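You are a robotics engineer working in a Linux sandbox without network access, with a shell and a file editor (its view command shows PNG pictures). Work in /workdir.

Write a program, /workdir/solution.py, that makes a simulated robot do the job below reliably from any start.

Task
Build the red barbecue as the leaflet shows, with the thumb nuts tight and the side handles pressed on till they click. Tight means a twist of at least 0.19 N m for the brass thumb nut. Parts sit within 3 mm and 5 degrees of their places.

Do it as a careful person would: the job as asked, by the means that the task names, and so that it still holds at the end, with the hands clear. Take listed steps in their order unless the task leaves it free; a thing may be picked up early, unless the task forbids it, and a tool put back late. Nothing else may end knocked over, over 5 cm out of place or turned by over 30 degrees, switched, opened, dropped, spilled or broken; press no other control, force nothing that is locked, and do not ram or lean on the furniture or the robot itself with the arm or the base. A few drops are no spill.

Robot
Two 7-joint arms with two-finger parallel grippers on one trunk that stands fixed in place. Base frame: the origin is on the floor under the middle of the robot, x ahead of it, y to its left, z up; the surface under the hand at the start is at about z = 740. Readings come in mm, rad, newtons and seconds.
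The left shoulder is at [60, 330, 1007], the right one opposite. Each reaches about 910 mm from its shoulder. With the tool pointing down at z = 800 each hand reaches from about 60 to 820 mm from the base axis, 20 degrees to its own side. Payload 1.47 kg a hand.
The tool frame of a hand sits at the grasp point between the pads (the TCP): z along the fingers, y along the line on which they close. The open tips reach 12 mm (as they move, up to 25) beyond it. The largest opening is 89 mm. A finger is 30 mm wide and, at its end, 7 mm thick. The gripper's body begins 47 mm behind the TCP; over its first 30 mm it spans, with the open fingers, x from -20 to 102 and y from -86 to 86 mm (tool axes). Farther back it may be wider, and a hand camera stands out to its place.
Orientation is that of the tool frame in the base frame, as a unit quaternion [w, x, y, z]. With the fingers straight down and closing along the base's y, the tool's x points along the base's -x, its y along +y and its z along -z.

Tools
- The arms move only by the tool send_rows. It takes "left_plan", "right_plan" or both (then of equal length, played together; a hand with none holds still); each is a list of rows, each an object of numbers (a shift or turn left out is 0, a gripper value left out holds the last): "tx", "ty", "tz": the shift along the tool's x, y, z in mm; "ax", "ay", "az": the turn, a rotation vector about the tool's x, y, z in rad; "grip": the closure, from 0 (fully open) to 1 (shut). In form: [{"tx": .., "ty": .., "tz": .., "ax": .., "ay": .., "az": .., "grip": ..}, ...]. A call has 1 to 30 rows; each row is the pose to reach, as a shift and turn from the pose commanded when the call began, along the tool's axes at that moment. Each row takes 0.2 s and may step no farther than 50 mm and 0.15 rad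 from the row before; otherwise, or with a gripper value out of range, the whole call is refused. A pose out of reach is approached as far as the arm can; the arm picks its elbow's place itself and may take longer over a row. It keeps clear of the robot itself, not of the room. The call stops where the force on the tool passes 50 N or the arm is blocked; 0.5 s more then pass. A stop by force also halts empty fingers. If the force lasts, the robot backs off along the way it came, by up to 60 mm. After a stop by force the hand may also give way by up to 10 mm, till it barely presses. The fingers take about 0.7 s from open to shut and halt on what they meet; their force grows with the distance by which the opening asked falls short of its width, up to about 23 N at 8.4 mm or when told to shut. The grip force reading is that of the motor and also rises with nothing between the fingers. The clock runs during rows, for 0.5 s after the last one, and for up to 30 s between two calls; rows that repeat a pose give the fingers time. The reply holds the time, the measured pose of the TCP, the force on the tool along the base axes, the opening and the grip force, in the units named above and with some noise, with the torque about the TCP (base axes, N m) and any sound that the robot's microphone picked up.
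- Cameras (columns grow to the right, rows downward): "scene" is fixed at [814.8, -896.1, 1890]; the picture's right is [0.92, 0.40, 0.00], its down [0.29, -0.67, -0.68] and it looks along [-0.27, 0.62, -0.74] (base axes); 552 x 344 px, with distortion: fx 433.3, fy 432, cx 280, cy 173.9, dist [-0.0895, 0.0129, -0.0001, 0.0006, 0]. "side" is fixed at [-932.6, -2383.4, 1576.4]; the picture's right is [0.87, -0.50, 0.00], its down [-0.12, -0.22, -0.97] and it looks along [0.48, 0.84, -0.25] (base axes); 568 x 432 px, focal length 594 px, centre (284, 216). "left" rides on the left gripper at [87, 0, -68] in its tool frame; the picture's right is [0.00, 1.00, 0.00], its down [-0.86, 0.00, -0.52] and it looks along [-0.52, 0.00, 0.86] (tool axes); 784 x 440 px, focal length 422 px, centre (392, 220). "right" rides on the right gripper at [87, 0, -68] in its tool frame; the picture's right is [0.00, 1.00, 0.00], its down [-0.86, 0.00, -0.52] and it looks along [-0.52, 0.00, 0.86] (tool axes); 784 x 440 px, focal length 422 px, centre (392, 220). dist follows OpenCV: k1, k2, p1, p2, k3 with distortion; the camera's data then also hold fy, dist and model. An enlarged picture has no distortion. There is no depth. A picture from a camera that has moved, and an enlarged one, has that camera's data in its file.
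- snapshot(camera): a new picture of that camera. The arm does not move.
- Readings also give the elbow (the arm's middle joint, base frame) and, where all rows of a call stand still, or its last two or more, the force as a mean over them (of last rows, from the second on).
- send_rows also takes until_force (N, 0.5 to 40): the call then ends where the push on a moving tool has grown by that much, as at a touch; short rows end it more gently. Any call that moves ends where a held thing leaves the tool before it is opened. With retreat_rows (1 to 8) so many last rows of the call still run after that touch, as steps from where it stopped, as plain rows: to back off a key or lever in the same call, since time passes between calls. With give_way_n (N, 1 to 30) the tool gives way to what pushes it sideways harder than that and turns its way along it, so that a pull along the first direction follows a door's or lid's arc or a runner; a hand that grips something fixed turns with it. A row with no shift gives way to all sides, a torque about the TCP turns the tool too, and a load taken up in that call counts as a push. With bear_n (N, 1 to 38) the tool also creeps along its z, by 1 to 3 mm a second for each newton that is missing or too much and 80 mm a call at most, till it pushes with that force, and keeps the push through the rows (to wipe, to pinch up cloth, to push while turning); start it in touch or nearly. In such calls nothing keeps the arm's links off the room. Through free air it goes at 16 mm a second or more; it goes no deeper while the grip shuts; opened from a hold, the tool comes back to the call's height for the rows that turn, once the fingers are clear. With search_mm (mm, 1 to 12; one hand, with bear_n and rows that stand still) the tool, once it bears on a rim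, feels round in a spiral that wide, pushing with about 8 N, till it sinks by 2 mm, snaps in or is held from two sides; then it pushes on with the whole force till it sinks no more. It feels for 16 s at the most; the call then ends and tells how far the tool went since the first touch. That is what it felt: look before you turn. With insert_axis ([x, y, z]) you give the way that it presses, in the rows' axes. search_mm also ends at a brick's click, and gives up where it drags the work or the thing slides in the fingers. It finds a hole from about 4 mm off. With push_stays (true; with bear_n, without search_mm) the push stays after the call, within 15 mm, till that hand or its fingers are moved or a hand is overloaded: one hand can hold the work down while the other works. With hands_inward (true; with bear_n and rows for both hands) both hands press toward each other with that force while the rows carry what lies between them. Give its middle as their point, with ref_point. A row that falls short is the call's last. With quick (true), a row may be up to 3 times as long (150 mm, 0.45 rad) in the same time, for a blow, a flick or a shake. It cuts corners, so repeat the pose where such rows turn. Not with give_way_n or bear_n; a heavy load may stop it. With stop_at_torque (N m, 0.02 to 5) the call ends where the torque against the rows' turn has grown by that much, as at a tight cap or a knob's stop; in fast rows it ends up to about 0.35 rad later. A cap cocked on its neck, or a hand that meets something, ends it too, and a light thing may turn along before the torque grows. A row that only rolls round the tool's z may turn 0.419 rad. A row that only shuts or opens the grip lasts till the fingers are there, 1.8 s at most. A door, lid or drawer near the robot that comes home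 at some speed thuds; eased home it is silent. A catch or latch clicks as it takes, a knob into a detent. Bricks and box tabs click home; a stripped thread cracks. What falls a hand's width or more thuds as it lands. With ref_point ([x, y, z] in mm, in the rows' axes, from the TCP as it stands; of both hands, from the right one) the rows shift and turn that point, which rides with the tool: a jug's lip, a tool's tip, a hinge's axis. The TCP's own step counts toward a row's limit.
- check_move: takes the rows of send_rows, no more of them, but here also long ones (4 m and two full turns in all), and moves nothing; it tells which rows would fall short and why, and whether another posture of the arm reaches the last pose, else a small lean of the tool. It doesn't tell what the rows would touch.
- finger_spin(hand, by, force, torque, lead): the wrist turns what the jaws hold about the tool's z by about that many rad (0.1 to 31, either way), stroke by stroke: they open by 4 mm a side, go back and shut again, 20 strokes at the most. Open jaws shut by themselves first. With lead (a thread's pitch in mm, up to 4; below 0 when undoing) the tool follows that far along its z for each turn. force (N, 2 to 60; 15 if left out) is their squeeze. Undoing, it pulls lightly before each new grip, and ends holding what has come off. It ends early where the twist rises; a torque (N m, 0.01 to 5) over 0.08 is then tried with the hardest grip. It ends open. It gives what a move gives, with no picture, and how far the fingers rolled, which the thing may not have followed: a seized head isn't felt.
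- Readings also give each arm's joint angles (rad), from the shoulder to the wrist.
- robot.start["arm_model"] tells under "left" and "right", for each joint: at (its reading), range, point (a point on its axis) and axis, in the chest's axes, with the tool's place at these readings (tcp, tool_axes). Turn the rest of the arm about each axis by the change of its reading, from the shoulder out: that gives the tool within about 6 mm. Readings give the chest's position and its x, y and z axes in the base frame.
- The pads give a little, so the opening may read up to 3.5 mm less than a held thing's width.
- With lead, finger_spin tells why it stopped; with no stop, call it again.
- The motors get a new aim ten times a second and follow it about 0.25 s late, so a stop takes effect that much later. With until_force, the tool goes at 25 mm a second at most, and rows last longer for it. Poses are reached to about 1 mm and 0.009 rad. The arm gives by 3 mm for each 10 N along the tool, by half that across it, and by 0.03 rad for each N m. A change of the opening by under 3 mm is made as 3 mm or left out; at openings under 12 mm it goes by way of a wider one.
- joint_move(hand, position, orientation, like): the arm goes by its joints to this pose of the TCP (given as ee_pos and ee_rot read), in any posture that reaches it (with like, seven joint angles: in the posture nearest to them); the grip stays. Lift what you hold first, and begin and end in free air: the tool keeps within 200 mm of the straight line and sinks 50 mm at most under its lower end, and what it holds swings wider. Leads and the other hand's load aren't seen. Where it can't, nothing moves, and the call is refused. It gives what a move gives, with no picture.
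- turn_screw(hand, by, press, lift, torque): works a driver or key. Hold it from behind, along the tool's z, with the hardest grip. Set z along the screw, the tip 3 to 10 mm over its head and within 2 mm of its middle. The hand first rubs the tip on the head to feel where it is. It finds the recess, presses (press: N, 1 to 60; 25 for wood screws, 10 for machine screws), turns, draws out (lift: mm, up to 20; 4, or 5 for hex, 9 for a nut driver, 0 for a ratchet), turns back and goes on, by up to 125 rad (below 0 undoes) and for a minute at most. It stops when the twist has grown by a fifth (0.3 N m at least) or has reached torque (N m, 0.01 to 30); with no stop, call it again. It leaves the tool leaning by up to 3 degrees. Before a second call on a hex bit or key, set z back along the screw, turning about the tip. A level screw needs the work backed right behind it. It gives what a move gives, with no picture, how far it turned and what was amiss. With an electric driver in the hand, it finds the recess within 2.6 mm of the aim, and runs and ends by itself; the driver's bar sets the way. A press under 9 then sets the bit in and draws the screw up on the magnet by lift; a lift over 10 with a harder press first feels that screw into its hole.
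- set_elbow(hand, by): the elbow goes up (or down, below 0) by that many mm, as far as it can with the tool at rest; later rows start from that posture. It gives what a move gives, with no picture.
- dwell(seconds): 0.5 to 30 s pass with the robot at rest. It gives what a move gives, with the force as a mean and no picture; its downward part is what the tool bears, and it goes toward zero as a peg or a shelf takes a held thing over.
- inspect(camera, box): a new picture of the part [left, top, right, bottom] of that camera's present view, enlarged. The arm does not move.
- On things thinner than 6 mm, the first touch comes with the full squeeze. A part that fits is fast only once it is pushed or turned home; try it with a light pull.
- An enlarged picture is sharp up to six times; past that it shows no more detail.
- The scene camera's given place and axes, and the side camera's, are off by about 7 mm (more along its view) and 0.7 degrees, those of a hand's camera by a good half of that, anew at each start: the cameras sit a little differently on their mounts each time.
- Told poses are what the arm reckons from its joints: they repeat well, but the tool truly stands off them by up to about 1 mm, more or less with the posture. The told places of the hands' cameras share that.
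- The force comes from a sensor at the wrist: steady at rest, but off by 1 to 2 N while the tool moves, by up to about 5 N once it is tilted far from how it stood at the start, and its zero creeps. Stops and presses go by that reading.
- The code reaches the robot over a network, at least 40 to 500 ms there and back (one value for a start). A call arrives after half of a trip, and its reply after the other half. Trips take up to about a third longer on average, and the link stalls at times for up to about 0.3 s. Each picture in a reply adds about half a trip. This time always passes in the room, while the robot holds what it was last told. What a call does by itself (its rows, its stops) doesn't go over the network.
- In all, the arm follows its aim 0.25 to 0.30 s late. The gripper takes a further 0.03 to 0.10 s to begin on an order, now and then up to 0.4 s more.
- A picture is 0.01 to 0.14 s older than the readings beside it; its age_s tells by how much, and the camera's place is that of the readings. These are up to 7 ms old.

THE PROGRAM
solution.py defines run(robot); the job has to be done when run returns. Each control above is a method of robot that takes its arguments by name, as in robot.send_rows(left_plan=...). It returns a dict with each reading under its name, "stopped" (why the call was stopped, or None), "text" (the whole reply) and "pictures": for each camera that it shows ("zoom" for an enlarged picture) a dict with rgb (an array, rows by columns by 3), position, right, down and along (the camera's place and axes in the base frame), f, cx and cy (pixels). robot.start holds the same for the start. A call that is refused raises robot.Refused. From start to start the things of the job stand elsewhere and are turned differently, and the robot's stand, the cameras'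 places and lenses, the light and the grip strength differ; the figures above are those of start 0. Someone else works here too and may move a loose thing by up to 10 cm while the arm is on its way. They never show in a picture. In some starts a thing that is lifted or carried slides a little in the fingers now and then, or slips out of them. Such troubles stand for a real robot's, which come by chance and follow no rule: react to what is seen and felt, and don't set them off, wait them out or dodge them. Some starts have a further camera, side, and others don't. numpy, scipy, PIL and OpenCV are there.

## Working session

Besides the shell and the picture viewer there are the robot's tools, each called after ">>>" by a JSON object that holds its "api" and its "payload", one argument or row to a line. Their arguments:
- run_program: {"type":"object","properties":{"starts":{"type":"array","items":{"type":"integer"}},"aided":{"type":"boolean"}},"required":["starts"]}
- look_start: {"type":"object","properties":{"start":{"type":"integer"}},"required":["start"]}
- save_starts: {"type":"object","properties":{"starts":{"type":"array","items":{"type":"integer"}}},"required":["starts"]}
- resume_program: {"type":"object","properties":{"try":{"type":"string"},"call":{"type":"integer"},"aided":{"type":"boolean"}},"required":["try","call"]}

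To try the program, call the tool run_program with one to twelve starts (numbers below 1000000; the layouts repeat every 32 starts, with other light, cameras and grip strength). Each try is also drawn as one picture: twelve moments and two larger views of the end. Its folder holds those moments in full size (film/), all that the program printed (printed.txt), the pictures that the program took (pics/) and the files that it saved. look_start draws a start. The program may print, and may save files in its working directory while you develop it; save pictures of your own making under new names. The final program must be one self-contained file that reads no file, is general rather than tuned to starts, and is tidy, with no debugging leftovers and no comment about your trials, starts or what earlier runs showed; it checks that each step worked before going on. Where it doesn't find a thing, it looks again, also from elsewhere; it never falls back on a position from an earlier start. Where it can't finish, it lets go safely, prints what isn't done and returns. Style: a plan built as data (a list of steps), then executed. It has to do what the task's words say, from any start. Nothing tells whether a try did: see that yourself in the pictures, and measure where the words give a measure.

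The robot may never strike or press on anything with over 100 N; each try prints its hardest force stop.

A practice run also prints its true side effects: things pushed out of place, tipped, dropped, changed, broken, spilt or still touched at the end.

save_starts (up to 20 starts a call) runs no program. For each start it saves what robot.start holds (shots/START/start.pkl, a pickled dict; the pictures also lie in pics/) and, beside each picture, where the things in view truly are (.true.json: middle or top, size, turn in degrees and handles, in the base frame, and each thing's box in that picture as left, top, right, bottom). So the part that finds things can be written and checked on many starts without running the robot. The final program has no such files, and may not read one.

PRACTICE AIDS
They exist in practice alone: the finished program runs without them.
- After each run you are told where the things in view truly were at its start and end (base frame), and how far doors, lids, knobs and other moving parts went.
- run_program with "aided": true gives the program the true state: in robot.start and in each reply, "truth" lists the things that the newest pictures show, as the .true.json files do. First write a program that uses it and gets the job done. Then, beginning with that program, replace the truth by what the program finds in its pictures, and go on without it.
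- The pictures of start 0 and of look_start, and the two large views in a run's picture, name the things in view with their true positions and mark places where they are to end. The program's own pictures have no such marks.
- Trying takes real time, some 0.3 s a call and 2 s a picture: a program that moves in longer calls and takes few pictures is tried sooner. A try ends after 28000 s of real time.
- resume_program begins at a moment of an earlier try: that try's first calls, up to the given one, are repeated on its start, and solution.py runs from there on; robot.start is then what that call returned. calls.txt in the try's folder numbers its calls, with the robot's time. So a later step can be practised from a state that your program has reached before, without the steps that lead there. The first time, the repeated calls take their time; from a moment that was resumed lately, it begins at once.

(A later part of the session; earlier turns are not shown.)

```bash
cd /workdir && cat src/85_plan*
```

```text
# ---------------------------------------------------------------------------------------------
# The plan
# ---------------------------------------------------------------------------------------------

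@dataclass(eq=False)
class Step:
    """A part, its seat in the firebox's frame, and how it is fastened there."""
    name: str
    kind: Kind
    seat: np.ndarray
    fastening: str = None


def row(kind, names, x, ys, z, yaw=0.0, fastening=None):
    return [Step(f"{name} {kind.name}".strip(), kind, flat(x, y, z, yaw), fastening) for name, y in zip(names, ys)]


THREE = ("left", "middle", "right")
PLAN = [
    *row(BURNER, THREE, STUD_X, BAYS, BURNER_SEAT),
    *row(NUT, THREE, STUD_X, BAYS, BURNER_SEAT + TAB, fastening="screw"),
    *row(CHANNEL, HANDS, 12, (59, -59), 58.8, np.pi / 2),
    *row(TENT, THREE, 0, BAYS, 81),
    *row(GRATE, THREE[::-1], 0, BAYS[::-1], 104.8),
    *row(HANDLE, HANDS, 0, (209, -209), 79, fastening="click"),
    *row(CUP, [""], -102, [-212], 47),
    *row(POST, HANDS, 112, (192, -192), 75),
    *row(RACK, [""], 112, [0], 183, np.pi / 2),
]
MOST_TRIES = 18
SEARCH_TRIES = 4        # what a try counts for that has to search the whole table for the part
STANDOFF = {None: 0.0, "screw": 8.0, "click": 3.0}      # how high over its seat a part rests before it is fastened


class Builder(Fastener):
    """Carries out the plan."""

    def choose_way(self, step, parts):
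        """The next way for one of these parts; one that has fallen into the firebox comes first."""
        for self.part in parts:
            if self.part.rough and not self.confirm(self.part):
                raise Trouble(f"the {step.kind.name} isn't where it was")
        goal = self.firebox.pose @ step.seat
        halts = [self.firebox.pose @ later.seat for later in self.open_steps()[1:]
                 if later.kind is step.kind and not later.fastening]
        fallen = [part for part in parts if self.in_firebox(part)]
        way = self.next_way(fallen or sorted(parts, key=lambda part: -part.middle()[1] * step.seat[1, 3]), goal,
                            self.turners(goal) if step.fastening == "screw" else (), halts)
        self.part = way.part
        return way

    def mount(self, step, way):
        """Moves a part to a seat and fastens it, or else to where that is easier."""
        hand, part, seat = way.hand, way.part, inverse(self.firebox.pose) @ way.end
        to_table = part.at(way.end).probes()[:, 2].min() < TABLE_Z + 10
        if way.dragged:
            self.drag(way)
            return
        if way.first:
            self.hand_over(way)
        if not to_table:
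            self.post_lookout(way)
        if not way.first:
            self.take(way)
        if to_table:
            self.put_down(hand, way.end)
            return
        self.heard, part.fastened = "", False
        self.seat(hand, seat, STANDOFF[step.fastening])
        if step.fastening == "screw":
            self.start_thread(hand)
        if step.fastening == "click":
            self.click(hand, part, (16.0, 26.0))
        self.let_go(hand)
        if step.fastening == "screw":
            self.screw(hand, part)
        self.rise_from(hand, part)
        self.check_seated(hand, part, seat, 0.0 if part.fastened else STANDOFF[step.fastening])

    def fasten(self, step, part):
        """Fastens a part that is loose in its seat."""
        if step.fastening == "click":
            hand = self.press(part)
        else:
            hand = self.reach_round(part)
            self.screw(hand, part)
            self.rise_from(hand, part)
        self.check_seated(hand, part, step.seat, 0.0)

    def check_seated(self, hand, part, seat, standoff):
        """Looks whether the part sits in the seat: from where the hands are and, in doubt, from all sides."""
        for closely in (False, True):
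            part.pose = raised(nearest_alike(part, self.firebox.pose @ seat), standoff / 2)
            with contextlib.suppress(Trouble):
                views = self.look_round(part, 3) if closely else self.watch(hand)
                self.measure(part, views, SEATED, part.pose @ pose(part.model.middle))
                if misfit(part, self.firebox.pose @ seat, standoff) < TOLERANCE:
                    return
        raise Trouble(f"the {part.kind.name} doesn't sit in its seat")

    def advance(self, step):
        """Does the next thing that the step needs; it is done once a part has been seen fast in its seat."""
        parts = self.parts_for(step)
        seat, standoff = self.firebox.pose @ step.seat, STANDOFF[step.fastening]
        seated = [part for part in parts if misfit(part, seat, standoff) < TOLERANCE]
        self.lookout = None
        self.part = (seated or parts or [Part(step.kind.model, self.firebox.pose, step.kind)])[0]
        if not parts:
            raise Trouble(f"no {step.kind.name} is to be seen")
        if not seated:
            self.mount(step, self.choose_way(step, parts))
        elif step.fastening and not self.part.fastened:
            self.fasten(step, self.part)
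        else:
            self.part.step, self.misses = step, []

    def parts_for(self, step):
        return [part for part in self.parts if part.kind is step.kind and not part.step]

    def open_steps(self):
        return [step for step in PLAN if not any(part.step is step for part in self.parts)]

    def resting_place(self, hand):
        """A pose in which the hand can leave its part: on a free spot or where it came from, level if it can be."""
        part, in_hand = self.held[hand]
        spots = [itertools.islice(self.free_spots(part, tilt), 20) for tilt in (0, 0.3, -0.3)]
        spots.insert(0 if part.kind is POST else 1, [self.source])
        for spot in itertools.chain(*spots):
            place = self.stance(hand, part, raised(spot, 6), inverse(in_hand))[1]
            if place is not None:
                return place
        raise Trouble(f"there is no room to put the {part.kind.name} down")

    def free_hands(self):
        """Puts down what the hands hold, and lifts them clear."""
        for hand, (part, _) in list(self.held.items()):
            if self.grips(hand, part.kind) and self.lift(hand):
                self.put_down(hand, self.resting_place(hand))
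            elif hand in self.held:
                self.load(hand)
                del self.held[hand]
        for hand in HANDS:
            if self.room(hand, self.aim[hand], self.joints(hand), ROOM) < ROOM or self.aim[hand][2, 3] < TABLE_Z + 150:
                self.grip(hand, self.opening(hand) + PLAY)
                self.move(hand, pose(60 * self.way_up(self.aim[hand], True)) @ self.aim[hand], step=5.0, until_force=18)

    def recover(self):
        self.free_hands()
        self.look_again(self.part)

    def persist(self, action, *arguments):
        """Does something and, after any trouble, gets ready to go on."""
        try:
            action(*arguments)
        except Trouble as trouble:
            print(f"Trying again, because {trouble}.")
            for _ in range(2):
                with contextlib.suppress(Trouble):
                    return self.recover()
            self.recover()

    def build(self):
        try:
            self.survey()
        except Trouble as trouble:
            print(f"Looking round again, because {trouble}.")
            self.survey()
        tries = collections.Counter()
        while self.open_steps():
            step = self.open_steps()[0]
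            tries[step] += 1 if self.parts_for(step) else SEARCH_TRIES
            if tries[step] > MOST_TRIES:
                raise Trouble(f"the {step.name} wasn't fitted in many tries")
            self.persist(self.advance, step)

    def withdraw(self):
        """Leaves the hands empty and clear; a part that can't be carried to a free spot is set straight down."""
        with contextlib.suppress(Trouble):
            self.free_hands()
        for hand, (part, _) in list(self.held.items()):
            with contextlib.suppress(Trouble):
                self.move(hand, raised(self.aim[hand], TABLE_Z - self.aim[hand][2, 3]), step=5.0, until_force=5)
                self.let_go(hand)
                self.rise_from(hand, part)
        with contextlib.suppress(Trouble):
            self.go_home()


def run(robot):
    builder = Builder(robot)
    try:
        builder.build()
    except Trouble as trouble:
        print(f"Stopping, because {trouble}.")
    builder.withdraw()
    undone = [step.name for step in builder.open_steps()]
    print(f"Not done: {', '.join(undone)}." if undone else "The barbecue is built.")
```

```bash
cd /workdir && nproc && sed -n 80,120p dev/sim.py && for r in 038_start257 036_start225 044_start307 039_start275 037_start250 040_start283; do (timeout 560 python3 dev/sim.py $r > tmp/sim_$r.txt 2>&1 &) ; done; sleep 240; tail -n 30 tmp/sim_0*.txt
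```

```text
2
                LOG.append(f'TROUBLE {e}')
                try: b.free_hands()
                except Trouble as e: LOG.append(f'IN RECOVERY {e}'); b.held.clear()
                if sum('TROUBLE' in l for l in LOG) > 1: break
        if PLAN[k] in b.open_steps():
            LOG.append('NOT DONE'); loose = [p for p in b.parts if p.kind is PLAN[k].kind and not p.step]
            if loose: p = loose[0]; LOG.append(str(carry(inverse(b.firebox.pose), p.middle()).round())); p.pose = b.firebox.pose @ PLAN[k].seat; p.step = PLAN[k]; p.fastened = True
        if len(LOG) > 1 + (PLAN[k].kind is NUT) or any(l[0] == '*' for l in LOG): out.append(f'{k}: ' + ' '.join(dict.fromkeys(LOG)))
    try: b.go_home()
    except Trouble as e: out.append(f'HOME {e}')
    print(run, '%.0fs' % (time.time() - t0), 'clock %.0f' % b.clock, '\n    '.join([''] + out), flush=True); return b
if __name__ == '__main__':
    for name in sys.argv[1:]: simulate(name)
==> tmp/sim_036_start225.txt <==
036_start225 149s clock 910 
    3: *r1.6/0.0 via [366.  -3. 740.] (35s) l0.3/-0.0
    15: *l1.1/0.5 drag [-120.   -0.] *l2.3/0.0 via [366. -76. 740.] (20s) r0.9/0.0

==> tmp/sim_037_start250.txt <==
037_start250 85s clock 824 

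==> tmp/sim_038_start257.txt <==
038_start257 151s clock 875 
    3: *r1.6/0.0 via [366.  -2. 740.] (35s) l0.3/-0.0
    10: TROUBLE no hand can take a heat tent to its place NOT DONE [  51. -468.    5.]
    15: *l1.1/0.5 drag [-120.   -0.] *l2.3/0.0 via [366. -76. 740.] (19s) r0.9/0.0

==> tmp/sim_039_start275.txt <==
039_start275 163s clock 922 
    3: *r2.4/-0.1 via [ 441. -200.  740.] (82s) l0.8/0.0
    10: *r1.4/0.8 drag [-135.    0.] r0.1/0.0
    15: *l1.4/0.8 drag [-130.   35.] *l2.7/0.0 via [417. 242. 740.] (18s) r1.4/0.0

==> tmp/sim_040_start283.txt <==
040_start283 146s clock 892 
    3: *r2.1/0.0 via [ 341. -222.  740.] (38s) l0.7/0.0
    5: *r2.9/-0.6 via [ 389. -271.  740.] (28s) r0.4/0.0

==> tmp/sim_044_start307.txt <==
044_start307 160s clock 927 
    3: *r2.4/-0.1 via [ 441. -198.  740.] (69s) l0.8/0.0
    10: *r1.4/0.7 drag [-135.    0.] r0.1/0.0
    15: *l1.4/0.8 drag [-130.   35.] *l2.7/0.0 via [417. 243. 740.] (20s) r1.4/0.0
```

```bash
cd /workdir && cat src/60_survey*; cat src/40_arms*
```

```text
# ---------------------------------------------------------------------------------------------
# Knowing where everything is
# ---------------------------------------------------------------------------------------------

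def area(centre, half, z, step=30.0):
    """Points on a level rectangle."""
    xs, ys = (np.linspace(middle - size, middle + size, int(2 * size / step) + 2) for middle, size in zip(centre, half))
    return np.array([(x, y, z) for x in xs for y in ys])


class Surveyor(Bench):
    """Finds the things on the table, and finds them again when they have moved."""

    def look(self, target, distances, fault, hands=HANDS, headings=HEADINGS, zoom_on=None):
        """A picture of the target from where the fault is least."""
        choices = [(hand, *self.viewpoint(hand, target, distances, fault, headings))
                   for hand in hands if hand not in self.held]
        hand, tool, _ = min(choices, key=lambda choice: choice[2])
        if tool is None:
            raise Trouble(f"no hand can look at {target.round()}")
        self.travel(hand, tool)
        return self.snap(hand, zoom_on)

    def look_round(self, part, count):
        """Enlarged pictures of a part from different sides."""
        target, blockers, views = part.middle(), self.things(part), []
        points = part.probes()[::len(part.model.probes) // 60 + 1]
        length = part.pose[:3, :3] @ (part.model.high - part.model.low > 80) * (part.kind is not GRATE)

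        def fault(sight):
            ray = unit(sight.camera[:3, 3] - target)
            return (5 * (1 - sight.shows(points, blockers).mean()) + (1 - ray[2]) + 2 * abs(ray @ length)
                    + 2.5 * repeats(sight, views, target, 0.8))

        for _ in range(count):
            views.append(self.look(target, (270 + part.radius() * 2 / 3,), fault,
                                   zoom_on=surroundings(points, 35 + part.radius() / 4)))
        if self.in_firebox(part):
            self.register(views, False)
        return views

    def cover(self, views, points, enough):
        """Adds pictures to the views until all these points have been seen well enough from above."""
        blockers = [thing for thing in self.things() if thing not in self.parts]

        def worth(sight):
            return sight.shows(points, blockers) * unit(sight.camera[:3, 3] - points)[:, 2] ** 2

        def fault(sight):
            return 6 * (1 - worth(sight) @ focus / focus.sum()) + 3 * repeats(sight, views, target, 0.4)

        hidden = np.any([thing.model.hides(carry(inverse(thing.pose), points), 1e5 * UP, 12) for thing in blockers], 0)
        lack = np.where(hidden, 0, enough - sum(map(worth, views))).clip(0)
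        near = np.exp(-(cdist(points, points) / 120) ** 2)
        while (near @ lack ** 2).max() > 0.8:
            worst = np.argmax(near @ lack ** 2)
            target, total = points[worst], lack.sum()
            focus = lack * (0.3 + near[worst])
            views.append(self.look(target, (400,), fault, ["left" if target[1] > 0 else "right"]))
            lack = (lack - worth(views[-1])).clip(0)
            if lack.sum() > total - 3:
                lack[near[worst] > 0.4] = 0

    def assembly(self):
        """The firebox with the parts that have been fitted, as one thing; and all other things."""
        fitted = [part for part in self.parts if part.step]
        return joined(self.firebox, *fitted), self.things(self.firebox, *fitted)

    def find_firebox(self, spots):
        """Looks for the firebox from above these spots in turn; gives the picture that showed it."""
        for hand, spot in itertools.product(HANDS, spots):
            self.travel(hand, looking_at((*spot, TABLE_Z), 470, 0, -0.1))
            view, guess = self.snap(hand), self.assembly()[0].at(flat(*spot, TABLE_Z))
            poses = scan(guess, [view], [], grid((150, 10), (200, 10), 0, 0, 0, (0.4, 0.05)), 10, count=4)
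            found = best_fit(guess, poses, [view], [], (10, 10, 8, 0.01, 0.01, 0.05), (8, 4, 2, 1))
            if found.match > 0.45:
                self.shift_firebox(flat(*found.pose[:2, 3], TABLE_Z, yaw_of(found.pose)))
                return view
        raise Trouble("the firebox isn't to be seen")

    def register(self, views, anew):
        """Corrects each view's camera by the firebox, which may first be found anew; tells whether any shows it."""
        (whole, blockers), shown = self.assembly(), False
        findings = [locate(whole, [view], blockers, *STANDING, whole.pose) for view in views]
        surest = whole.at(max(findings, key=Fit.evidence).pose)
        for view, standing in zip(views, findings):
            if apart(standing.pose, surest.pose)[0] > 5:
                agreeing = fit(surest, [view], blockers, STANDING[0], (2.5, 1.5, 0.8, 0.4))
                standing = agreeing if agreeing.merit() > standing.merit() - 0.15 else standing
            seen = fit(whole.at(standing.pose), [view], blockers, (1, 1, 1, 0.003, 0.003, 0.003), (1.5, 0.8, 0.4),
                       view.camera)
            if seen.match > 0.38 and seen.count > 120:
                if anew and not shown:
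                    self.shift_firebox(standing.pose)
                view.camera, shown = self.firebox.pose @ inverse(seen.pose) @ view.camera, True
        return shown

    def look_into_firebox(self, hand, heading):
        points = carry(self.firebox.pose, area((0, 40 * SIDE[hand]), (120, 140), 90))
        target = points.mean(0)

        def fault(sight):
            return 4 * (1 - sight.shows(points, []).mean()) + 3 * (1 - unit(sight.camera[:3, 3] - target)[2])

        return self.look(target, (300, 380), fault, [hand], heading + np.array([-0.4, 0, 0.4]))

    def calibrate_cameras(self, views):
        """Calibrates the cameras on the firebox; tells whether several views of each agree."""
        told = {hand: inverse(self.stands[hand]) @ self.aim[hand] for hand in HANDS}
        calibrate(self.firebox, views, self.stands, self.mounts, True)
        agreeing = calibrate(self.firebox, views, self.stands, self.mounts, False)
        self.aim = {hand: self.stands[hand] @ told[hand] for hand in HANDS}
        return min(agreeing.values()) >= 2

    def find_table_and_leaflet(self, views):
        covers = self.things(self.leaflet)
        poses = scan(self.table, views, covers, grid((120, 4), (120, 4), 0, 0, 0, (0.06, 0.01)), 4, count=4)
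        found = best_fit(self.table, poses, views, covers, (5, 5, 0, 0, 0, 0.01), (6, 3, 1.5))
        if not found.convinces():
            raise Trouble("the edges of the table aren't to be seen")
        self.table.pose, self.leaflet.pose = found.pose, found.pose @ flat(160, 0)
        poses = scan(self.leaflet, views, covers, grid((80, 4), (80, 4), 0, 0, 0, (0.12, 0.02)), 4)
        self.leaflet.pose = best_fit(self.leaflet, poses, views, covers, (10, 10, 0, 0, 0, 0.02), (6, 3, 1.5)).pose

    def missing(self, kind):
        return kind.count - sum(part.kind is kind for part in self.parts)

    def places_on_table(self, kind, views):
        """The poses at which the views seem to show missing parts of this kind, as they were laid out."""
        centre, half = self.table.pose[:3, 3], TABLE.high[:2] + (15, 100)
        if kind is not POST:
            beds = [part for part in self.parts if kind is NUT and part.kind is not NUT and not part.step]
            return find_lying(kind, self.missing(kind), views, self.table, self.things(self.board, *beds), centre, half)
        found = find_board(views, self.things(self.board), centre, half)
        if found.match > 0.42 and not (self.board and apart(self.board.pose, found.pose)[0] < 8):
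            self.board = Thing(BOARD, settled(Thing(BOARD, found.pose)))
        posts = [Thing(POST.model, self.board.pose @ hole) for hole in BOARD_HOLES if self.board]
        return [post.pose for post in posts if clearance(post, self.parts, 1.0) > 0][:self.missing(POST)]

    def find_parts(self, views, kinds=KINDS):
        """Adds the parts that are still missing and that the views show on the table."""
        for kind in filter(self.missing, kinds):
            self.parts += [Part(kind.model, place, kind, rough=kind is NUT)
                           for place in self.places_on_table(kind, views)]

    def over_firebox(self, points, margin=0.0):
        return (np.abs(carry(inverse(self.firebox.pose), points)[..., :2]) - margin < (160, 240)).all(-1)

    def in_firebox(self, part):
        return part.middle()[2] > TABLE_Z + 40 and self.over_firebox(part.middle())

    def shift_firebox(self, new_pose):
        """Sets the firebox's pose; the parts that rest on it go along."""
        loads = [part for part, _ in self.held.values()]
        for part in self.parts:
            if part not in loads and self.in_firebox(part):
                part.pose = new_pose @ inverse(self.firebox.pose) @ part.pose
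        self.firebox.pose = new_pose

    def brass(self):
        """The things of brass whose places are known."""
        return [Thing(GAS_INLET, self.firebox.pose), *(part for part in self.parts if part.kind is NUT)]

    def confirm(self, part):
        """Looks closely at a part that may rest in any attitude; it stays known only if it is there."""
        self.parts = [other for other in self.parts if other is not part]
        views, things, centre = self.look_round(part, 2 if part.kind is NUT else 3), self.things(), part.middle()
        if part.kind is NUT:
            covers = self.things(self.board, *self.parts)
            spots = list(brass_spots(views, self.table, covers, self.brass(), centre, (16, 16, 16), 2, 0.45))
            seen, distinct = fit_nut((spots or [centre])[0], views, things), bool(spots)
        else:
            search = Search(part.kind, views, [self.table, *things], centre[2])
            places = search.places(centre, np.full(3, 25 + part.radius() / 3), 3)
            seen = fit_any_way_up(part.kind, places + [part.pose], views, things)
            distinct = search.bears_out(seen.pose)
        if distinct and seen.convinces() and seen.match > 0.45:
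            part.pose, part.rough = settled(part.at(seen.pose)), False
            self.parts.append(part)
        return part in self.parts

    def review(self, views):
        """Corrects the poses of the loose parts that the views show, and forgets those that have gone."""
        for part in [part for part in self.parts if not part.step]:
            blockers = self.things(part)
            showing = [view for view in views if view.shows(part.probes(), blockers).mean() > 0.6]
            if showing:
                seen = fit(part, showing, blockers, LYING[0], (3, 1.5, 1), pose(part.middle()))
                if seen.convinces():
                    part.pose = settled(part.at(seen.pose))
                else:
                    self.parts.remove(part)

    def guesses(self, part, views, reach):
        """Poses that a missing part may have: on the table, where it was, or in any attitude within reach of that."""
        yield from self.places_on_table(part.kind, views)
        if rests(part, self.things()):
            yield part.pose
        room = surroundings(carry(self.table.pose, TABLE.corners), 60)
        low, high = np.maximum(part.middle() - reach, room.min(0)), np.minimum(part.middle() + reach, room.max(0))
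        centre, half = np.r_[(low + high)[:2] / 2, TABLE_Z + 75], np.r_[(high - low)[:2] / 2, 75]
        if part.kind is NUT:
            spots = brass_spots(views, self.table, self.things(), self.brass(), centre, half, 5)
            yield from map(nut_at, itertools.islice(spots, 4))
        else:
            yield from Search(part.kind, views, [self.table, *self.things()], centre[2]).places(centre, half, 3)

    def look_again(self, part):
        """Looks for a part ever farther round where it last was, and for other things that have moved."""
        self.parts = [other for other in self.parts if other is not part]
        self.call("send_rows", left_plan=[{"grip": 1.0}], right_plan=[{"grip": 1.0}])
        views, tried = [self.look_into_firebox("left", np.pi / 2)], []
        if not self.register(views, True):
            views = [self.find_firebox([self.firebox.pose[:2, 3]])]
        points = carry(self.table.pose, area((0, 0), TABLE.high[:2] - 10, 10, 40))
        points[self.over_firebox(points), 2] = TABLE_Z + FIREBOX.high[2] + 15
        for reach, enough in ((220, 2.2), (1500, 1.4), (1500, 2.8)):
            self.cover(views, points[np.linalg.norm((points - part.middle())[:, :2], axis=1) < reach], enough)
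            self.review(views)
            for guess in (Part(part.model, place, part.kind) for place in self.guesses(part, views, reach)):
                if all(np.linalg.norm(guess.middle() - spot) > 15 for spot in tried):
                    tried.append(guess.middle())
                    with contextlib.suppress(Trouble):
                        self.confirm(guess)
                if not self.missing(part.kind):
                    break
            self.find_parts(views, [kind for kind in KINDS if kind is not part.kind])
            if not self.missing(part.kind):
                return

    def survey(self):
        """Finds the firebox, calibrates both cameras on it, and finds all the other things."""
        self.call("send_rows", left_plan=[{"grip": 1.0}], right_plan=[{"grip": 1.0}])
        self.go_home()
        views = [self.find_firebox([(560, 90), (520, 230), (560, -60)])]
        self.leaflet = Thing(LEAFLET, self.firebox.pose @ flat(150, 0))
        self.table = Thing(TABLE, flat(*self.firebox.pose[:2, 3], TABLE_Z))
        self.cover(views, carry(self.table.pose, area((20, 0), TABLE.high[:2] - 20, 10, 40)), 1.0)
        for headings in ((np.pi / 2, -np.pi / 2), (0.0, np.pi), (0.8, -0.8)):
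            views += [self.look_into_firebox(hand, heading) for hand in HANDS for heading in headings]
            if self.calibrate_cameras(views):
                break
        else:
            raise Trouble("the cameras could not be calibrated on the firebox")
        self.find_table_and_leaflet(views)
        for enough in (1.4, 2.8, 4.2):
            self.cover(views, carry(self.table.pose, area((0, 0), TABLE.high[:2] - 10, 10, 40)), enough)
            self.find_parts(views)
            if not any(map(self.missing, KINDS)):
                break


def repeats(sight, views, target, angle):
    """By how much the views see the target from less than this angle off the sight."""
    ray = unit(sight.camera[:3, 3] - target)
    return sum(max(0.0, angle - np.linalg.norm(ray - unit(view.camera[:3, 3] - target))) for view in views)


def surroundings(points, margin):
    """The corners of a box round the points."""
    return np.array(list(itertools.product(*zip(points.min(0) - margin, points.max(0) + margin))))


# ---------------------------------------------------------------------------------------------
# Moving the arms
# ---------------------------------------------------------------------------------------------

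ROW_KEYS = ("tx", "ty", "tz", "ax", "ay", "az")
MOST_ROWS = 30
GIVE = 0.35         # how far the arm gives for each newton along the tool


class Trouble(Exception):
    """Something did not go as planned."""


def between(a, b, share):
    """The pose part of the way along the straight line and the shortest turn from a to b."""
    result = a @ pose(turn=turn_of(inverse(a) @ b) * share)
    result[:3, 3] = a[:3, 3] + (b[:3, 3] - a[:3, 3]) * share
    return result


def subdivided(start, waypoints, step, turn):
    poses = []
    for end in waypoints:
        distance, angle = apart(start, end)
        count = int(max(distance / step, angle / turn)) + 1
        poses += [between(start, end, (index + 1) / count) for index in range(count)]
        start = end
    return poses


def closure(opening):
    return float(np.clip(1 - opening / 88.7, 0, 1))


def rows_for(start, poses, openings=()):
    rows = [dict(zip(ROW_KEYS, map(float, twist_of(inverse(start) @ goal)))) for goal in poses]
    for row, opening in zip(rows, openings):
        row["grip"] = closure(opening)
    return rows


class Arms:
    """The robot's controls, in terms of poses in the base frame."""

    def __init__(self, robot):
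        self.robot = robot
        self.state = dict(robot.start)
        self.stands = {hand: np.eye(4) for hand in HANDS}       # how each arm is shifted from its told place
        self.aim = {hand: self.tool(hand) for hand in HANDS}
        self.heard = ""

    def call(self, control, **arguments):
        try:
            reply = getattr(self.robot, control)(**arguments)
        except self.robot.Refused as refusal:
            raise Trouble(f"{control} was refused: {refusal}") from refusal
        self.state.update(reply)
        self.heard += f"{reply.get('heard', '')} "
        return reply

    def tool(self, hand):
        w, x, y, z = self.state[f"{hand}_ee_rot"]
        return self.stands[hand] @ pose(self.state[f"{hand}_ee_pos"], Rotation.from_quat([x, y, z, w]).as_rotvec())

    def joints(self, hand):
        return np.array(self.state[f"{hand}_joint angles"])

    def force(self, hand):
        return np.array(self.state[f"{hand}_contact_force"])

    def opening(self, hand):
        return self.state[f"{hand}_gripper_width"]

    def send(self, hand, poses, openings=(), **options):
        """Sends one call's rows; tells why the hand stopped short, if it did."""
        start = self.aim[hand]
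        reply = self.call("send_rows", **{f"{hand}_plan": rows_for(start, poses, openings)}, **options)
        stop = reply["stopped"] or ("out of reach" if "out of reach" in reply["text"] else None)
        tool, self.aim[hand] = self.tool(hand), poses[-1]
        if stop:
            self.aim[hand] = min(subdivided(start, poses, 0.3, 0.004),
                                 key=lambda passed: np.dot(apart(passed, tool), (1, 80)))
        elif "bear_n" in options:
            sunk = (inverse(poses[-1]) @ tool)[2, 3] + GIVE * options["bear_n"]
            self.aim[hand] = poses[-1] @ flat(0, 0, sunk)
        if "search_mm" in options or (stop and apart(self.aim[hand], tool)[0] > 3):
            self.aim[hand] = tool
        if stop and "blocked" in stop:
            raise Trouble(f"the {hand} arm was blocked")
        return stop

    def move(self, hand, *waypoints, step=35.0, turn=0.14, **options):
        """Goes through the waypoints on straight lines; tells why it stopped short, if it did."""
        poses = subdivided(self.aim[hand], waypoints, step, turn) + [waypoints[-1]]
        while poses:
            count = next((index for index, goal in enumerate(poses[:MOST_ROWS])
                          if apart(self.aim[hand], goal)[1] > 2.8), MOST_ROWS)
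            stop = self.send(hand, poses[:count], **options)
            if stop:
                return stop
            poses = poses[count:]
        return None

    def swing(self, hand, tool, joints):
        """Goes by the joints to a pose in free air, in the posture nearest to these angles."""
        x, y, z, w = map(float, Rotation.from_matrix(tool[:3, :3]).as_quat())
        position = (tool - self.stands[hand])[:3, 3]
        stop = self.call("joint_move", hand=hand, position=position.tolist(), orientation=[w, x, y, z],
                         like=joints.tolist())["stopped"]
        self.aim[hand] = self.tool(hand) if stop else tool
        return stop

    def grip(self, hand, opening):
        self.call("send_rows", **{f"{hand}_plan": [{"grip": closure(opening)}]})
```

```bash
cd /workdir && cat src/70_planner*; sed -n 1,40p dev/offb.py; diff -r src tmp/src_046
```

```text
# ---------------------------------------------------------------------------------------------
# Choosing hands and holds
# ---------------------------------------------------------------------------------------------

PLAY = 6.0          # how much wider than a part the fingers open, at the least
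MOST_COST = 7.0
STAND_BACK = flat(0, 0, -190)


@functools.cache
def holds_of(kind):
    """The costs and the tool poses, in the part's frame, of the ways to hold it; the cheapest first."""
    tip, holds = fingertip(kind.width), []
    pad = np.array([(x, 0, tip - z) for x in range(-15, 16) for z in range(43)])
    for heading, (rank, along) in itertools.product((0, np.pi)[:1 + (kind.turns == 1)], enumerate(kind.holds)):
        cost = 0.15 * rank + 0.05 * heading
        for lean in np.arange(-15, 16) * 0.1:
            tool = pointing_down((0, 0, 0), heading, lean)
            points = carry(tool, pad)
            lift = kind.sides[0] - points[:, 2].min()
            touch = points[points[:, 2] + lift <= kind.sides[1]].mean(0)
            holds.append((cost + 1.2 * abs(lean), flat(along - touch[0], 0, lift) @ tool))
        for lean, share, side in itertools.product(np.arange(-31, 32) * 0.1, (0.25, 0.75), (0, -11, 11)):
            if not kind.turns or (abs(lean) < 1.2 and not rank):
                spot = (along, 0, np.interp(share, (0, 1), kind.sides))
                holds.append((cost + 1.5 + 0.4 * abs(lean) + 0.03 * abs(side),
                              pointing_down(spot, heading, lean) @ flat(side, 0, 4 - tip)))
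    if kind is BURNER:
        holds += [(cost + 1.0 + abs(roll), rolled(kind, roll) @ hold) for cost, hold in holds[::5] if cost < 0.8
                  for roll in (-0.6, -0.3, 0.3, 0.6)]
    if kind is CUP:
        fingers, flange = gripper_model(round(kind.width), False), Thing(Model([rod(25.5, 22.5, 27.5)]), np.eye(4))
        holds += [(cost + 0.3, rolled(kind, np.pi) @ hold) for cost, hold in holds]
        holds = [(cost, hold) for cost, hold in holds if clearance(Thing(fingers, hold), [flange], 1) > 0]
    return sorted(holds, key=lambda hold: hold[0])


def rolled(kind, angle):
    """The turn of a part about its length."""
    return pose(kind.model.middle, (angle, 0, 0)) @ pose(-kind.model.middle)


@functools.cache
def passing_holds_of(kind):
    """The same for a part that lies on its side or its back; they leave room for the other hand."""
    size, holds = kind.model.high - kind.model.low, []
    rolls = 12 if kind is BURNER else 4 if abs(size[2] - kind.width) < 2.5 else 2 if kind.turns else 1
    lengthwise = pose(kind.model.middle, (0, 0 if kind.turns else np.pi / 2, 0))
    for roll, skew, heading, lean, along, shallow in itertools.product(
            np.arange(rolls) * 2 * np.pi / rolls, (0, -0.13, 0.13)[:1 + 2 * (kind is TENT)], (0, np.pi), (0, 0.4, 0.8),
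            (-45, -30, -15, 15, 30, 45), (0, 3, 13)[:2 + (kind is TENT)]):
        if abs(along) < size.max() / 2 - 10:
            depth = min(size[2], kind.width) / 2 - 2 - shallow - 15 * np.sin(lean)
            tool = pointing_down((along, 0, -depth), heading, lean) @ flat(0, 0, -fingertip(kind.width))
            holds.append((abs(along) / 50 + 1.2 * lean + shallow / 10,
                          lengthwise @ pose(turn=(roll + skew, 0, 0)) @ tool))
    return holds


@functools.cache
def presses_of(kind):
    """The costs and the tool poses, in the part's frame, that have the shut fingertips on the middle of its top."""
    top, presses = np.r_[kind.model.middle[:2], kind.model.high[2]], []
    for lean, heading in itertools.product((0, 0.25, -0.25, 0.5, -0.5, 0.75, 1.0), HEADINGS):
        tool = pointing_down((0, 0, 0), heading, lean)
        corners = carry(tool, gripper_model(0, False).corners)
        presses.append((0.6 * abs(lean), pose(top - corners[corners[:, 2] < corners[:, 2].min() + 0.5].mean(0)) @ tool))
    return presses


@functools.cache
def spins(count):
    return np.array([flat(0, 0, 0, 2 * np.pi * index / count) for index in range(count)])


def alike(kind, place):
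    """The poses in which a part looks the same as at this one."""
    return place @ spins(kind.turns or 24)


def nearest_alike(part, place):
    """The pose nearest to the part's own in which it looks the same as at this one."""
    turn = yaw_of(inverse(place) @ part.pose)
    return place @ flat(0, 0, 0, turn - wrap(turn, 2 * np.pi / part.kind.turns) if part.kind.turns else turn)


@dataclass
class Way:
    """How a hand moves a part from one pose to another."""
    cost: float
    part: Part = None
    hand: str = None
    hold: np.ndarray = None
    start: np.ndarray = None
    end: np.ndarray = None
    dragged: bool = False
    first: object = None    # the other hand's way, if that passes the part on


class Planner(Surveyor):
    """Works out which hand takes which part, and how."""

    def __init__(self, robot):
        super().__init__(robot)
        self.misses = []        # the hands and tool poses with which the work on a part failed

    def way_up(self, tool, empty):
        """The shift for each mm that the tool rises from this pose.

        It backs out from under the firebox, and empty fingers keep to their own plane.
        """
        tips = carry(tool, (0, 0, 20))
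        way = -tool[:3, 2] if tips[2] < TABLE_Z + 35 and self.over_firebox(tips, 20) else UP
        way = way - empty * (way @ tool[:3, 1]) * tool[:3, 1]
        return way / max(way[2], 0.4)

    def gap(self, part, tool, opening):
        """The room round the gripper on its way to this pose, up to 8 mm; shut, it comes from behind."""
        gripper, obstacles = Thing(gripper_model(round(opening), True), tool), self.obstacles(part)
        gap, way = 8.0, self.way_up(tool, True) if opening else -tool[:3, 2]
        for height in (0, 14, 40):
            gap = clearance(gripper.at(pose(height * way) @ tool), obstacles, gap) if gap > 0 else gap
        return gap

    def effort(self, hand, part, tool, opening, limit):
        """The cost of working on the part with the tool at this pose; inf if that can't be done within the limit."""
        joints, strain = best_posture(hand, tool)
        misses = [np.dot(apart(tool, miss), (1, 50)) for who, miss in self.misses if who == hand]
        extra = crossing(hand, tool) + sum(1.2 * (off < 12) + 0.4 * (off < 100) for off in misses)
        if strain + extra >= limit:
            return np.inf
        above, strain_above = best_posture(hand, raised(tool, 90), joints, 0.1)
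        limb_gap = self.limb_room(hand, joints, 15)
        if above is None or limb_gap < 3 or any(self.elbow_room(hand, *stance, [ASIDE[OTHER[hand]]]) < ELBOW_ROOM
                                                for stance in ((tool, joints), (raised(tool, 90), above))):
            return np.inf
        gap = self.gap(part, tool, opening)
        cramp = 0.02 * (8 - gap) ** 2 + 0.2 * (15 - limb_gap) if gap > 0.5 else np.inf
        return max(strain, strain_above) + cramp + extra

    def stance(self, hand, part, place, hold):
        """The least cost of holding the part at this place, and its pose for that."""
        kind = part.kind
        on_stud = kind is NUT and place[2, 3] > TABLE_Z + BURNER_SEAT and tilt_of(place) < 0.01
        places = alike(kind, place)[::12 if on_stud else 1]
        tools = places @ hold
        lowest = (tools[:, 2, :3] @ gripper_model(round(kind.width), True).corners.T).min(1) + tools[:, 2, 3]
        handy = ((tools[:, 2, 2] < 0.1) & (np.abs(tools[:, 2, 1]) < 0.6) & (lowest > TABLE_Z + 0.8)
                 & (np.linalg.norm(tools[:, :3, 3] - WRIST_TO_TCP[2] * tools[:, :3, 2] - SHOULDER[hand], axis=1) < 730))
        best = (np.inf, None)
        for turned in sorted(places[handy], key=lambda turned: best_posture(hand, turned @ hold)[1]):
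            cost = self.effort(hand, part, turned @ hold, kind.width + PLAY, best[0])
            best = (cost, turned) if cost < best[0] else best
        return best

    def best_way(self, parts, goal, memo, turners=(), limit=MOST_COST):
        """The cheapest way to move one of the parts, rather an early one, to the goal.

        If hands are named that are to turn it there, one of these takes it, with little lean.
        """
        def stance(part, place):
            key = (hand, id(part), id(hold), place.tobytes())
            if key not in memo:
                memo[key] = self.stance(hand, part, place, hold)
            return memo[key]

        best = Way(limit)
        for (cost, hold), hand in itertools.product(holds_of(parts[0].kind)[:7 if turners else None], turners or HANDS):
            for rank, part in enumerate(parts):
                spent = cost + 0.4 * rank
                if spent < best.cost:
                    taking, start = stance(part, part.pose)
                    if spent + taking < best.cost:
                        setting, end = stance(part, goal)
                        if spent + taking + setting < best.cost:
                            best = Way(spent + taking + setting, part, hand, hold, start, end)
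        return best

    def free_spots(self, part, tilt=0.0):
        """Poses on the table with room round them, those handy for both hands first."""
        spots = carry(self.table.pose, area((0, 0), TABLE.high[:2] - (110 if tilt else 60), 0, 25))
        spots = spots[~self.over_firebox(spots, 20)]
        far = np.max([np.linalg.norm(spots - SHOULDER[hand], axis=1) for hand in HANDS], axis=0)
        yaws = np.arange(4 if tilt else 1 + (part.kind.turns > 0)) * np.pi / 2
        attitude = pose(turn=(0, tilt, 0)) @ pose(-part.model.middle)
        taken, obstacles, room = [], self.obstacles(part), 45 if tilt else 22
        for spot in spots[np.argsort(far)]:
            if all(np.linalg.norm(spot - other) > 60 for other in taken):
                places = [on_table(part, flat(*spot, yaw) @ attitude) for yaw in yaws]
                places = [place for place in places if all(
                    clearance(part.at(raised(place, height)), obstacles, room) >= room for height in (0, 40, 80))]
                taken += [spot] * bool(places)
                yield from places

    def halting_way(self, parts, goal, turners, halts, memo, limit):
        """The way to a halt from which the part can be taken on to the goal."""
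        best = Way(limit)
        for part in parts:
            for halt in itertools.chain(halts, itertools.islice(self.free_spots(part), 8)):
                first = self.best_way([part], halt, memo, limit=best.cost - 1.2)
                if first.part:
                    start, part.pose = part.pose, halt
                    first.cost += 1.2 + self.best_way([part], goal, memo, turners, best.cost - 1.2 - first.cost).cost
                    part.pose = start
                    best = first if first.cost < best.cost - 0.01 else best
        return best

    def slides_of(self, part):
        """The lengths and the ends of the straight ways over the table that are free for a part, the shortest first."""
        obstacles, slides = self.obstacles(part), []
        for heading in np.arange(24) * np.pi / 12 + yaw_of(self.table.pose):
            for length in np.arange(15, 260, 15):
                moved = part.at(pose((length * np.cos(heading), length * np.sin(heading), 0)) @ part.pose)
                if not over_table(self.table, moved.middle(), 35) or clearance(moved, obstacles, 4) < 4:
                    break
                slides.append((length, moved.pose))
        return sorted(slides, key=lambda slide: slide[0])

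    def dragging_way(self, part):
        """The way to drag a part, with the fingertips on its top, to where it is easy to take.

        On a heat tent they go behind the ridge.
        """
        def ease(place, limit):
            costs = [cost + self.stance(hand, part, place, hold)[0] for cost, hold in plain for hand in HANDS]
            return min([limit] + costs)

        plain = [(cost, hold) for cost, hold in holds_of(part.kind) if cost < 1][::9]
        best = Way(ease(part.pose, MOST_COST) - 1.0)
        for length, end in self.slides_of(part):
            spent = length / 120 + (ease(end, best.cost) if length / 120 < best.cost else 0)
            across = (part.kind is TENT) * (inverse(part.pose) @ end)[1, 3] / length
            behind = flat(0, -10 * across, -4.2 * abs(across))
            for (cost, press), hand in itertools.product(presses_of(part.kind), HANDS):
                press, worst, limit = behind @ press, 0, (best.cost - spent) * 3 - cost
                for share in np.linspace(0, 1, length // 40 + 2):
                    if worst < limit:
                        worst = max(worst, self.effort(hand, part, between(part.pose, end, share) @ press, 0, limit))
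                if worst < limit:
                    best = Way(spent + (cost + worst) / 3, part, hand, press, part.pose, end, True)
        return best

    def righting_way(self, part, limit):
        """The way to turn a round part so far that it falls from its head on its side, or from its side on its foot."""
        best, memo, start = Way(limit), {}, part.pose
        for halt in itertools.islice(self.free_spots(part, 1.83 if tilt_of(start) > 2.2 else 0.26), 32):
            way = self.best_way([part], halt, memo, limit=min(best.cost, MOST_COST))
            if way.part and tilt_of(start) > 2.2:
                part.pose = on_table(part, halt @ pose(turn=(0, np.pi / 2 - 1.83, 0)))
                way.cost += self.righting_way(part, best.cost - way.cost).cost
                part.pose = start
            best = way if way.part and way.cost < best.cost - 0.01 else best
            if best.part and best.cost < (8 if tilt_of(start) > 2.2 else 4):
                break
        return best

    def tumbling_way(self, part):
        """The way to right a round part, or else to carry it as it lies to where there is room for that."""
        best, memo = self.righting_way(part, 2 * MOST_COST), {}
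        if best.part:
            return best
        halts = itertools.islice(self.free_spots(part, tilt_of(part.pose)), 16)
        return min([best] + [self.best_way([part], halt, memo) for halt in halts], key=lambda way: way.cost)

    def meeting(self, part, holds):
        """The cost and the part's pose of the easiest meeting of the two hands with these holds."""
        def cost_at(place, limit):
            cost, stances = 0, {}
            for hand, back in itertools.product(HANDS, (False, True)):
                tool = place @ holds[hand] @ (STAND_BACK if back else np.eye(4))
                joints, strain = best_posture(hand, tool) if tool[2, 2] < 0.3 else (None, np.inf)
                cost, stances[hand, back] = cost + (strain + crossing(hand, tool)) / 2, (hand, tool, joints)
                if cost >= limit or self.room(hand, tool, joints, 45) < 45:
                    return np.inf
            pairs = [[limb_points(hand, stances[hand, False][2]) for hand in HANDS]]
            pairs += [[self.arm_points(*stances[hand, hand == backed]) for hand in HANDS] for backed in HANDS]
            return cost if min(cdist(*pair).min() for pair in pairs) > 2 * LIMB_RADIUS + ELBOW_ROOM else np.inf

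        grippers = [Thing(gripper_model(round(part.kind.width + 2 * PLAY), True), hold) for hold in holds.values()]
        best = (np.inf, None)
        if all(clearance(one.at(one.pose @ flat(0, 0, -back)), [other], 5) >= 5
               for one, other in (grippers, grippers[::-1]) for back in (0, 20, 40)):
            for turn, y in itertools.product(Rotation.random(200, random_state=0).as_rotvec(), (0, -130, 130)):
                place = pose((450, y, TABLE_Z + 270), turn) @ pose(-part.model.middle)
                best = min(best, (cost_at(place, best[0]), place), key=lambda option: option[0])
        return best

    def passing_way(self, part, goal):
        """The way to the goal, or else to the table, for a part that one hand has to pass to the other."""
        def options(hand, holds, place):
            found = ((cost, hold, *self.stance(hand, part, place, hold)) for cost, hold in holds)
            return [(cost + more, hold, at) for cost, hold, more, at in found if at is not None]

        plain = [(cost, hold) for cost, hold in holds_of(part.kind) if cost < 1.5][::3]
        picks = {hand: options(hand, passing_holds_of(part.kind), part.pose) for hand in HANDS}
        for end in itertools.chain([goal], itertools.islice(self.free_spots(part), 2 * (part.kind is not POST))):
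            ways = [Way(cost + more, part, OTHER[giver], spin @ hold, None, at @ inverse(spin),
                        first=Way(cost, part, giver, pick, start))
                    for giver in HANDS if picks[giver] for more, hold, at in options(OTHER[giver], plain, end)
                    for cost, pick, start in picks[giver] for spin in spins(part.kind.turns or 4)]
            for way in sorted(ways, key=lambda way: way.cost)[:400]:
                cost, way.first.end = self.meeting(part, {way.hand: way.hold, way.first.hand: way.first.hold})
                if cost < 3:
                    return way
        return Way(np.inf)

    def next_way(self, parts, goal, turners, halts):
        """The way to the goal, or else one that makes that easier."""
        memo = {}
        best = self.best_way(parts, goal, memo, turners)
        if best.cost > 2.0 and parts[0].kind is not POST:
            way = self.halting_way(parts, goal, turners, halts, memo, best.cost)
            best = way if way.part else best
        for part in parts:
            lying = part.pose[2, 3] < TABLE_Z + 3 and tilt_of(part.pose) < 0.1
            if lying and best.cost > 3.5 and not best.dragged:
                way = self.dragging_way(part)
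                best = way if way.part else best
            if not best.part and tilt_of(part.pose) > 0.2:
                best = self.tumbling_way(part) if part.kind in (NUT, CUP) else self.passing_way(part, goal)
        if not best.part:
            raise Trouble(f"no hand can take a {parts[0].kind.name} to its place")
        return best
"""offline Builder at a checkpoint of a run"""
exec(open('/workdir/dev/lib.py').read())
KBN = {k.name: k for k in KINDS}
class FakeRobot:
    class Refused(Exception): pass
    def __init__(self, start): self.start = start
def builder_at(run, key, upto=None):
    d = glob.glob(f'/workdir/runs/{run}*')[0]; CK = pickle.load(open(d + '/ck.pkl', 'rb')); S = CK[key]; st = {}
    for n, c, k, r in pickle.load(open(d + '/state.pkl', 'rb'))['trace']:
        if n <= (upto or key): st.update(r)
    b = Builder(FakeRobot(st))
    b.stands = S.get('stands', b.stands); b.aim = {h: b.tool(h) for h in HANDS}; b.mounts = S['mounts']; b.firebox = Thing(FIREBOX, S['firebox']); b.table = Thing(TABLE, S['table']); b.leaflet = Thing(LEAFLET, S['leaflet']); b.board = S['board'] is not None and Thing(BOARD, S['board']) or None
    b.parts = [Part(KBN[n].model, T, KBN[n], None if m is None else PLAN[m], m is not None) for n, T, m in S['parts']]
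    if upto is None: b.aim = S['aim']
    for p, f in zip(b.parts, S.get('fastened', [])): p.fastened = f
    for p in b.parts: p.rough = p.kind is NUT and not p.step and not b.in_firebox(p)
    b.source = S.get('source')
    if S.get('part'):
        i, n, T = S['part']; b.part = b.parts[i] if i is not None else Part(KBN[n].model, T, KBN[n])
    b.held = {h: (b.parts[i], T) for h, (i, T) in S.get('held', {}).items()}
    return b
def nm(b, t): return getattr(getattr(t, 'kind', None), 'name', None) or {id(FIREBOX): 'firebox', id(KNOBS): 'knobs', id(LEAFLET): 'leaflet', id(BOARD): 'board', id(WALL_AND_SHELF): 'wall', id(PEDESTAL): 'pedestal'}[id(t.model)]
def why(b, hand, tool, joints=None):
    joints, strain = (joints, 0) if joints is not None else best_posture(hand, tool)
    if joints is None: return 'no posture'
    g = b.gripper(hand, tool); limb = limb_points(hand, joints)
    return 'strain %.2f' % strain, [(nm(b, t), round(clearance(g, [t], 30))) for t in b.obstacles() if clearance(g, [t], 30) < 30], 'limb', [(nm(b, t), round(t.distance(limb, 100) - 62)) for t in b.obstacles() if t.distance(limb, 100) < 92 and t not in b.pedestals], 'off', round(b.elbow_room(hand, tool, joints))
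diff -r src/15_models.py tmp/src_046/15_models.py
61,62c61
< WALL_AND_SHELF = Model([block(378, 480, -700, 700, 0, 900), block(-800, 380, 620, 700, 0, 900),
<                         block(-700, -550, 595, 620, 0, 900)], spacing=40.0)
---
> WALL_AND_SHELF = Model([block(378, 480, -700, 700, 0, 900), block(-800, 380, 620, 700, 0, 900)], spacing=40.0)
diff -r src/30_kinematics.py tmp/src_046/30_kinematics.py
47,52d46
< def bulge_points(hand, joints):
<     """Points in the elbow's housings and in the forearm's crook, which stand out from the middle of the arm."""
<     elbow, forearm = joint_frames(hand, joints)[2:4]
<     return np.vstack([carry(elbow, [(0, 70, 0), (0, -70, 0)]), carry(forearm, [(0, 0, -230), (0, 0, -150)])])
< 
< 
diff -r src/50_bench.py tmp/src_046/50_bench.py
76,77c76
<         limb = np.vstack([bulge_points(hand, joints), limb_points(hand, joints)])
<         loads = [part for part, _ in self.held.values()]
---
>         limb, loads = limb_points(hand, joints), [part for part, _ in self.held.values()]
```

```bash
cd /workdir && cat runs/046_start310/printed.txt | head -40; cat runs/038_start257/printed.txt | cut -c1-200 | head -60; cat dev/rebuild.py
```

```text
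Trying again, because the fingers met something on their way round the burner.
Trying again, because the heat tent isn't in the fingers any more.
Trying again, because no hand can take a heat tent to its place.
Trying again, because no hand can take a heat tent to its place.
Trying again, because the right arm was stopped on its way: stopped in row 4 (right hand): the held thing left the tool; the commanded pose is now the measured one.
Trying again, because the left arm was stopped on its way: stopped in row 5 (left hand): the held thing left the tool; the commanded pose is now the measured one.
Trying again, because the left arm was stopped on its way: stopped in row 4 (left hand): the held thing left the tool; the commanded pose is now the measured one.
The barbecue is built.
"""state of a clean run, rebuilt from its pictures"""
exec(open('/workdir/dev/offb.py').read())
class Clean:
    def __init__(s, run):
        s.d = glob.glob(f'/workdir/runs/{run}*')[0]
        calls = [int(l.split()[0]) for l in open(s.d + '/calls.txt') if l.split()[-1] in ('snapshot', 'inspect')]
        files = sorted((f for f in glob.glob(s.d + '/pics/*.png') if not os.path.basename(f).startswith('000')), key=lambda f: int(os.path.basename(f).split('_')[0]))
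        s.file = dict(zip(calls, files)); s.mounts = {h: np.eye(4) for h in HANDS}; s.stands = dict(s.mounts)
    def view(s, n, hand=None, opening=0):
        f = s.file[n]; p = json.load(open(f[:-3] + 'json')); p['rgb'] = np.ascontiguousarray(cv2.imread(f)[:, :, ::-1])
        hand = hand or f.split('_')[-1][:-4]; v = View(p, hand, s.stands[hand], s.mounts[hand], [])
        v.grippers = [Thing(gripper_model(round(opening), False), s.stands[hand] @ v.told @ inverse(CAMERA_IN_TOOL))]; v.n = n; return v
    def builder(s, x, y, deg):
        st = {}
        for h in HANDS:
            q = Rotation.from_matrix(HOME[h][:3, :3]).as_quat()
            st.update({h + '_ee_pos': HOME[h][:3, 3], h + '_ee_rot': [q[3], *q[:3]], h + '_joint angles': best_posture(h, HOME[h])[0], h + '_gripper_width': 0, h + '_contact_force': [0, 0, 0]})
        b = Builder(FakeRobot(st)); cache = s.d + '/rebuilt2.pkl'
        b.firebox.pose = flat(x, y, 740, np.radians(deg + 90)) @ flat(15, 8.5)
        b.leaflet = Thing(LEAFLET, b.firebox.pose @ flat(150, 0)); b.table = Thing(TABLE, flat(*b.firebox.pose[:2, 3], TABLE_Z))
        if not os.path.exists(cache):
            views = [s.view(n) for n in itertools.takewhile(lambda n: 'zoom' not in s.file[n], s.file)]
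            b.calibrate_cameras(views); b.find_table_and_leaflet(views); b.find_parts(views)
            pickle.dump((b.stands, b.mounts, b.firebox.pose, b.table.pose, b.leaflet.pose, b.board.pose, [(p.kind.name, p.pose) for p in b.parts]), open(cache, 'wb'))
        b.stands, b.mounts, b.firebox.pose, b.table.pose, b.leaflet.pose, board, parts = pickle.load(open(cache, 'rb'))
        b.board = Thing(BOARD, board); b.parts = [Part(KBN[n].model, T, KBN[n], rough=n == NUT.name) for n, T in parts]; s.mounts = b.mounts; s.stands = b.stands
        return b
def do_steps(b, upto):
    for step in PLAN[:upto]:
        p = next(p for p in b.parts if p.kind is step.kind and not p.step); p.pose, p.step, p.fastened, p.rough = b.firebox.pose @ step.seat, step, True, False
def write_ck(b, folder, n):
    pickle.dump({n: dict(n=n, note='STEP', time=0, aim=None, stands=b.stands, mounts=b.mounts, firebox=b.firebox.pose, table=b.table.pose, leaflet=b.leaflet.pose, board=b.board.pose,
        parts=[(p.kind.name, p.pose, PLAN.index(p.step) if p.step else None) for p in b.parts], fastened=[p.fastened for p in b.parts])}, open(folder + '/ck.pkl', 'wb'))
```

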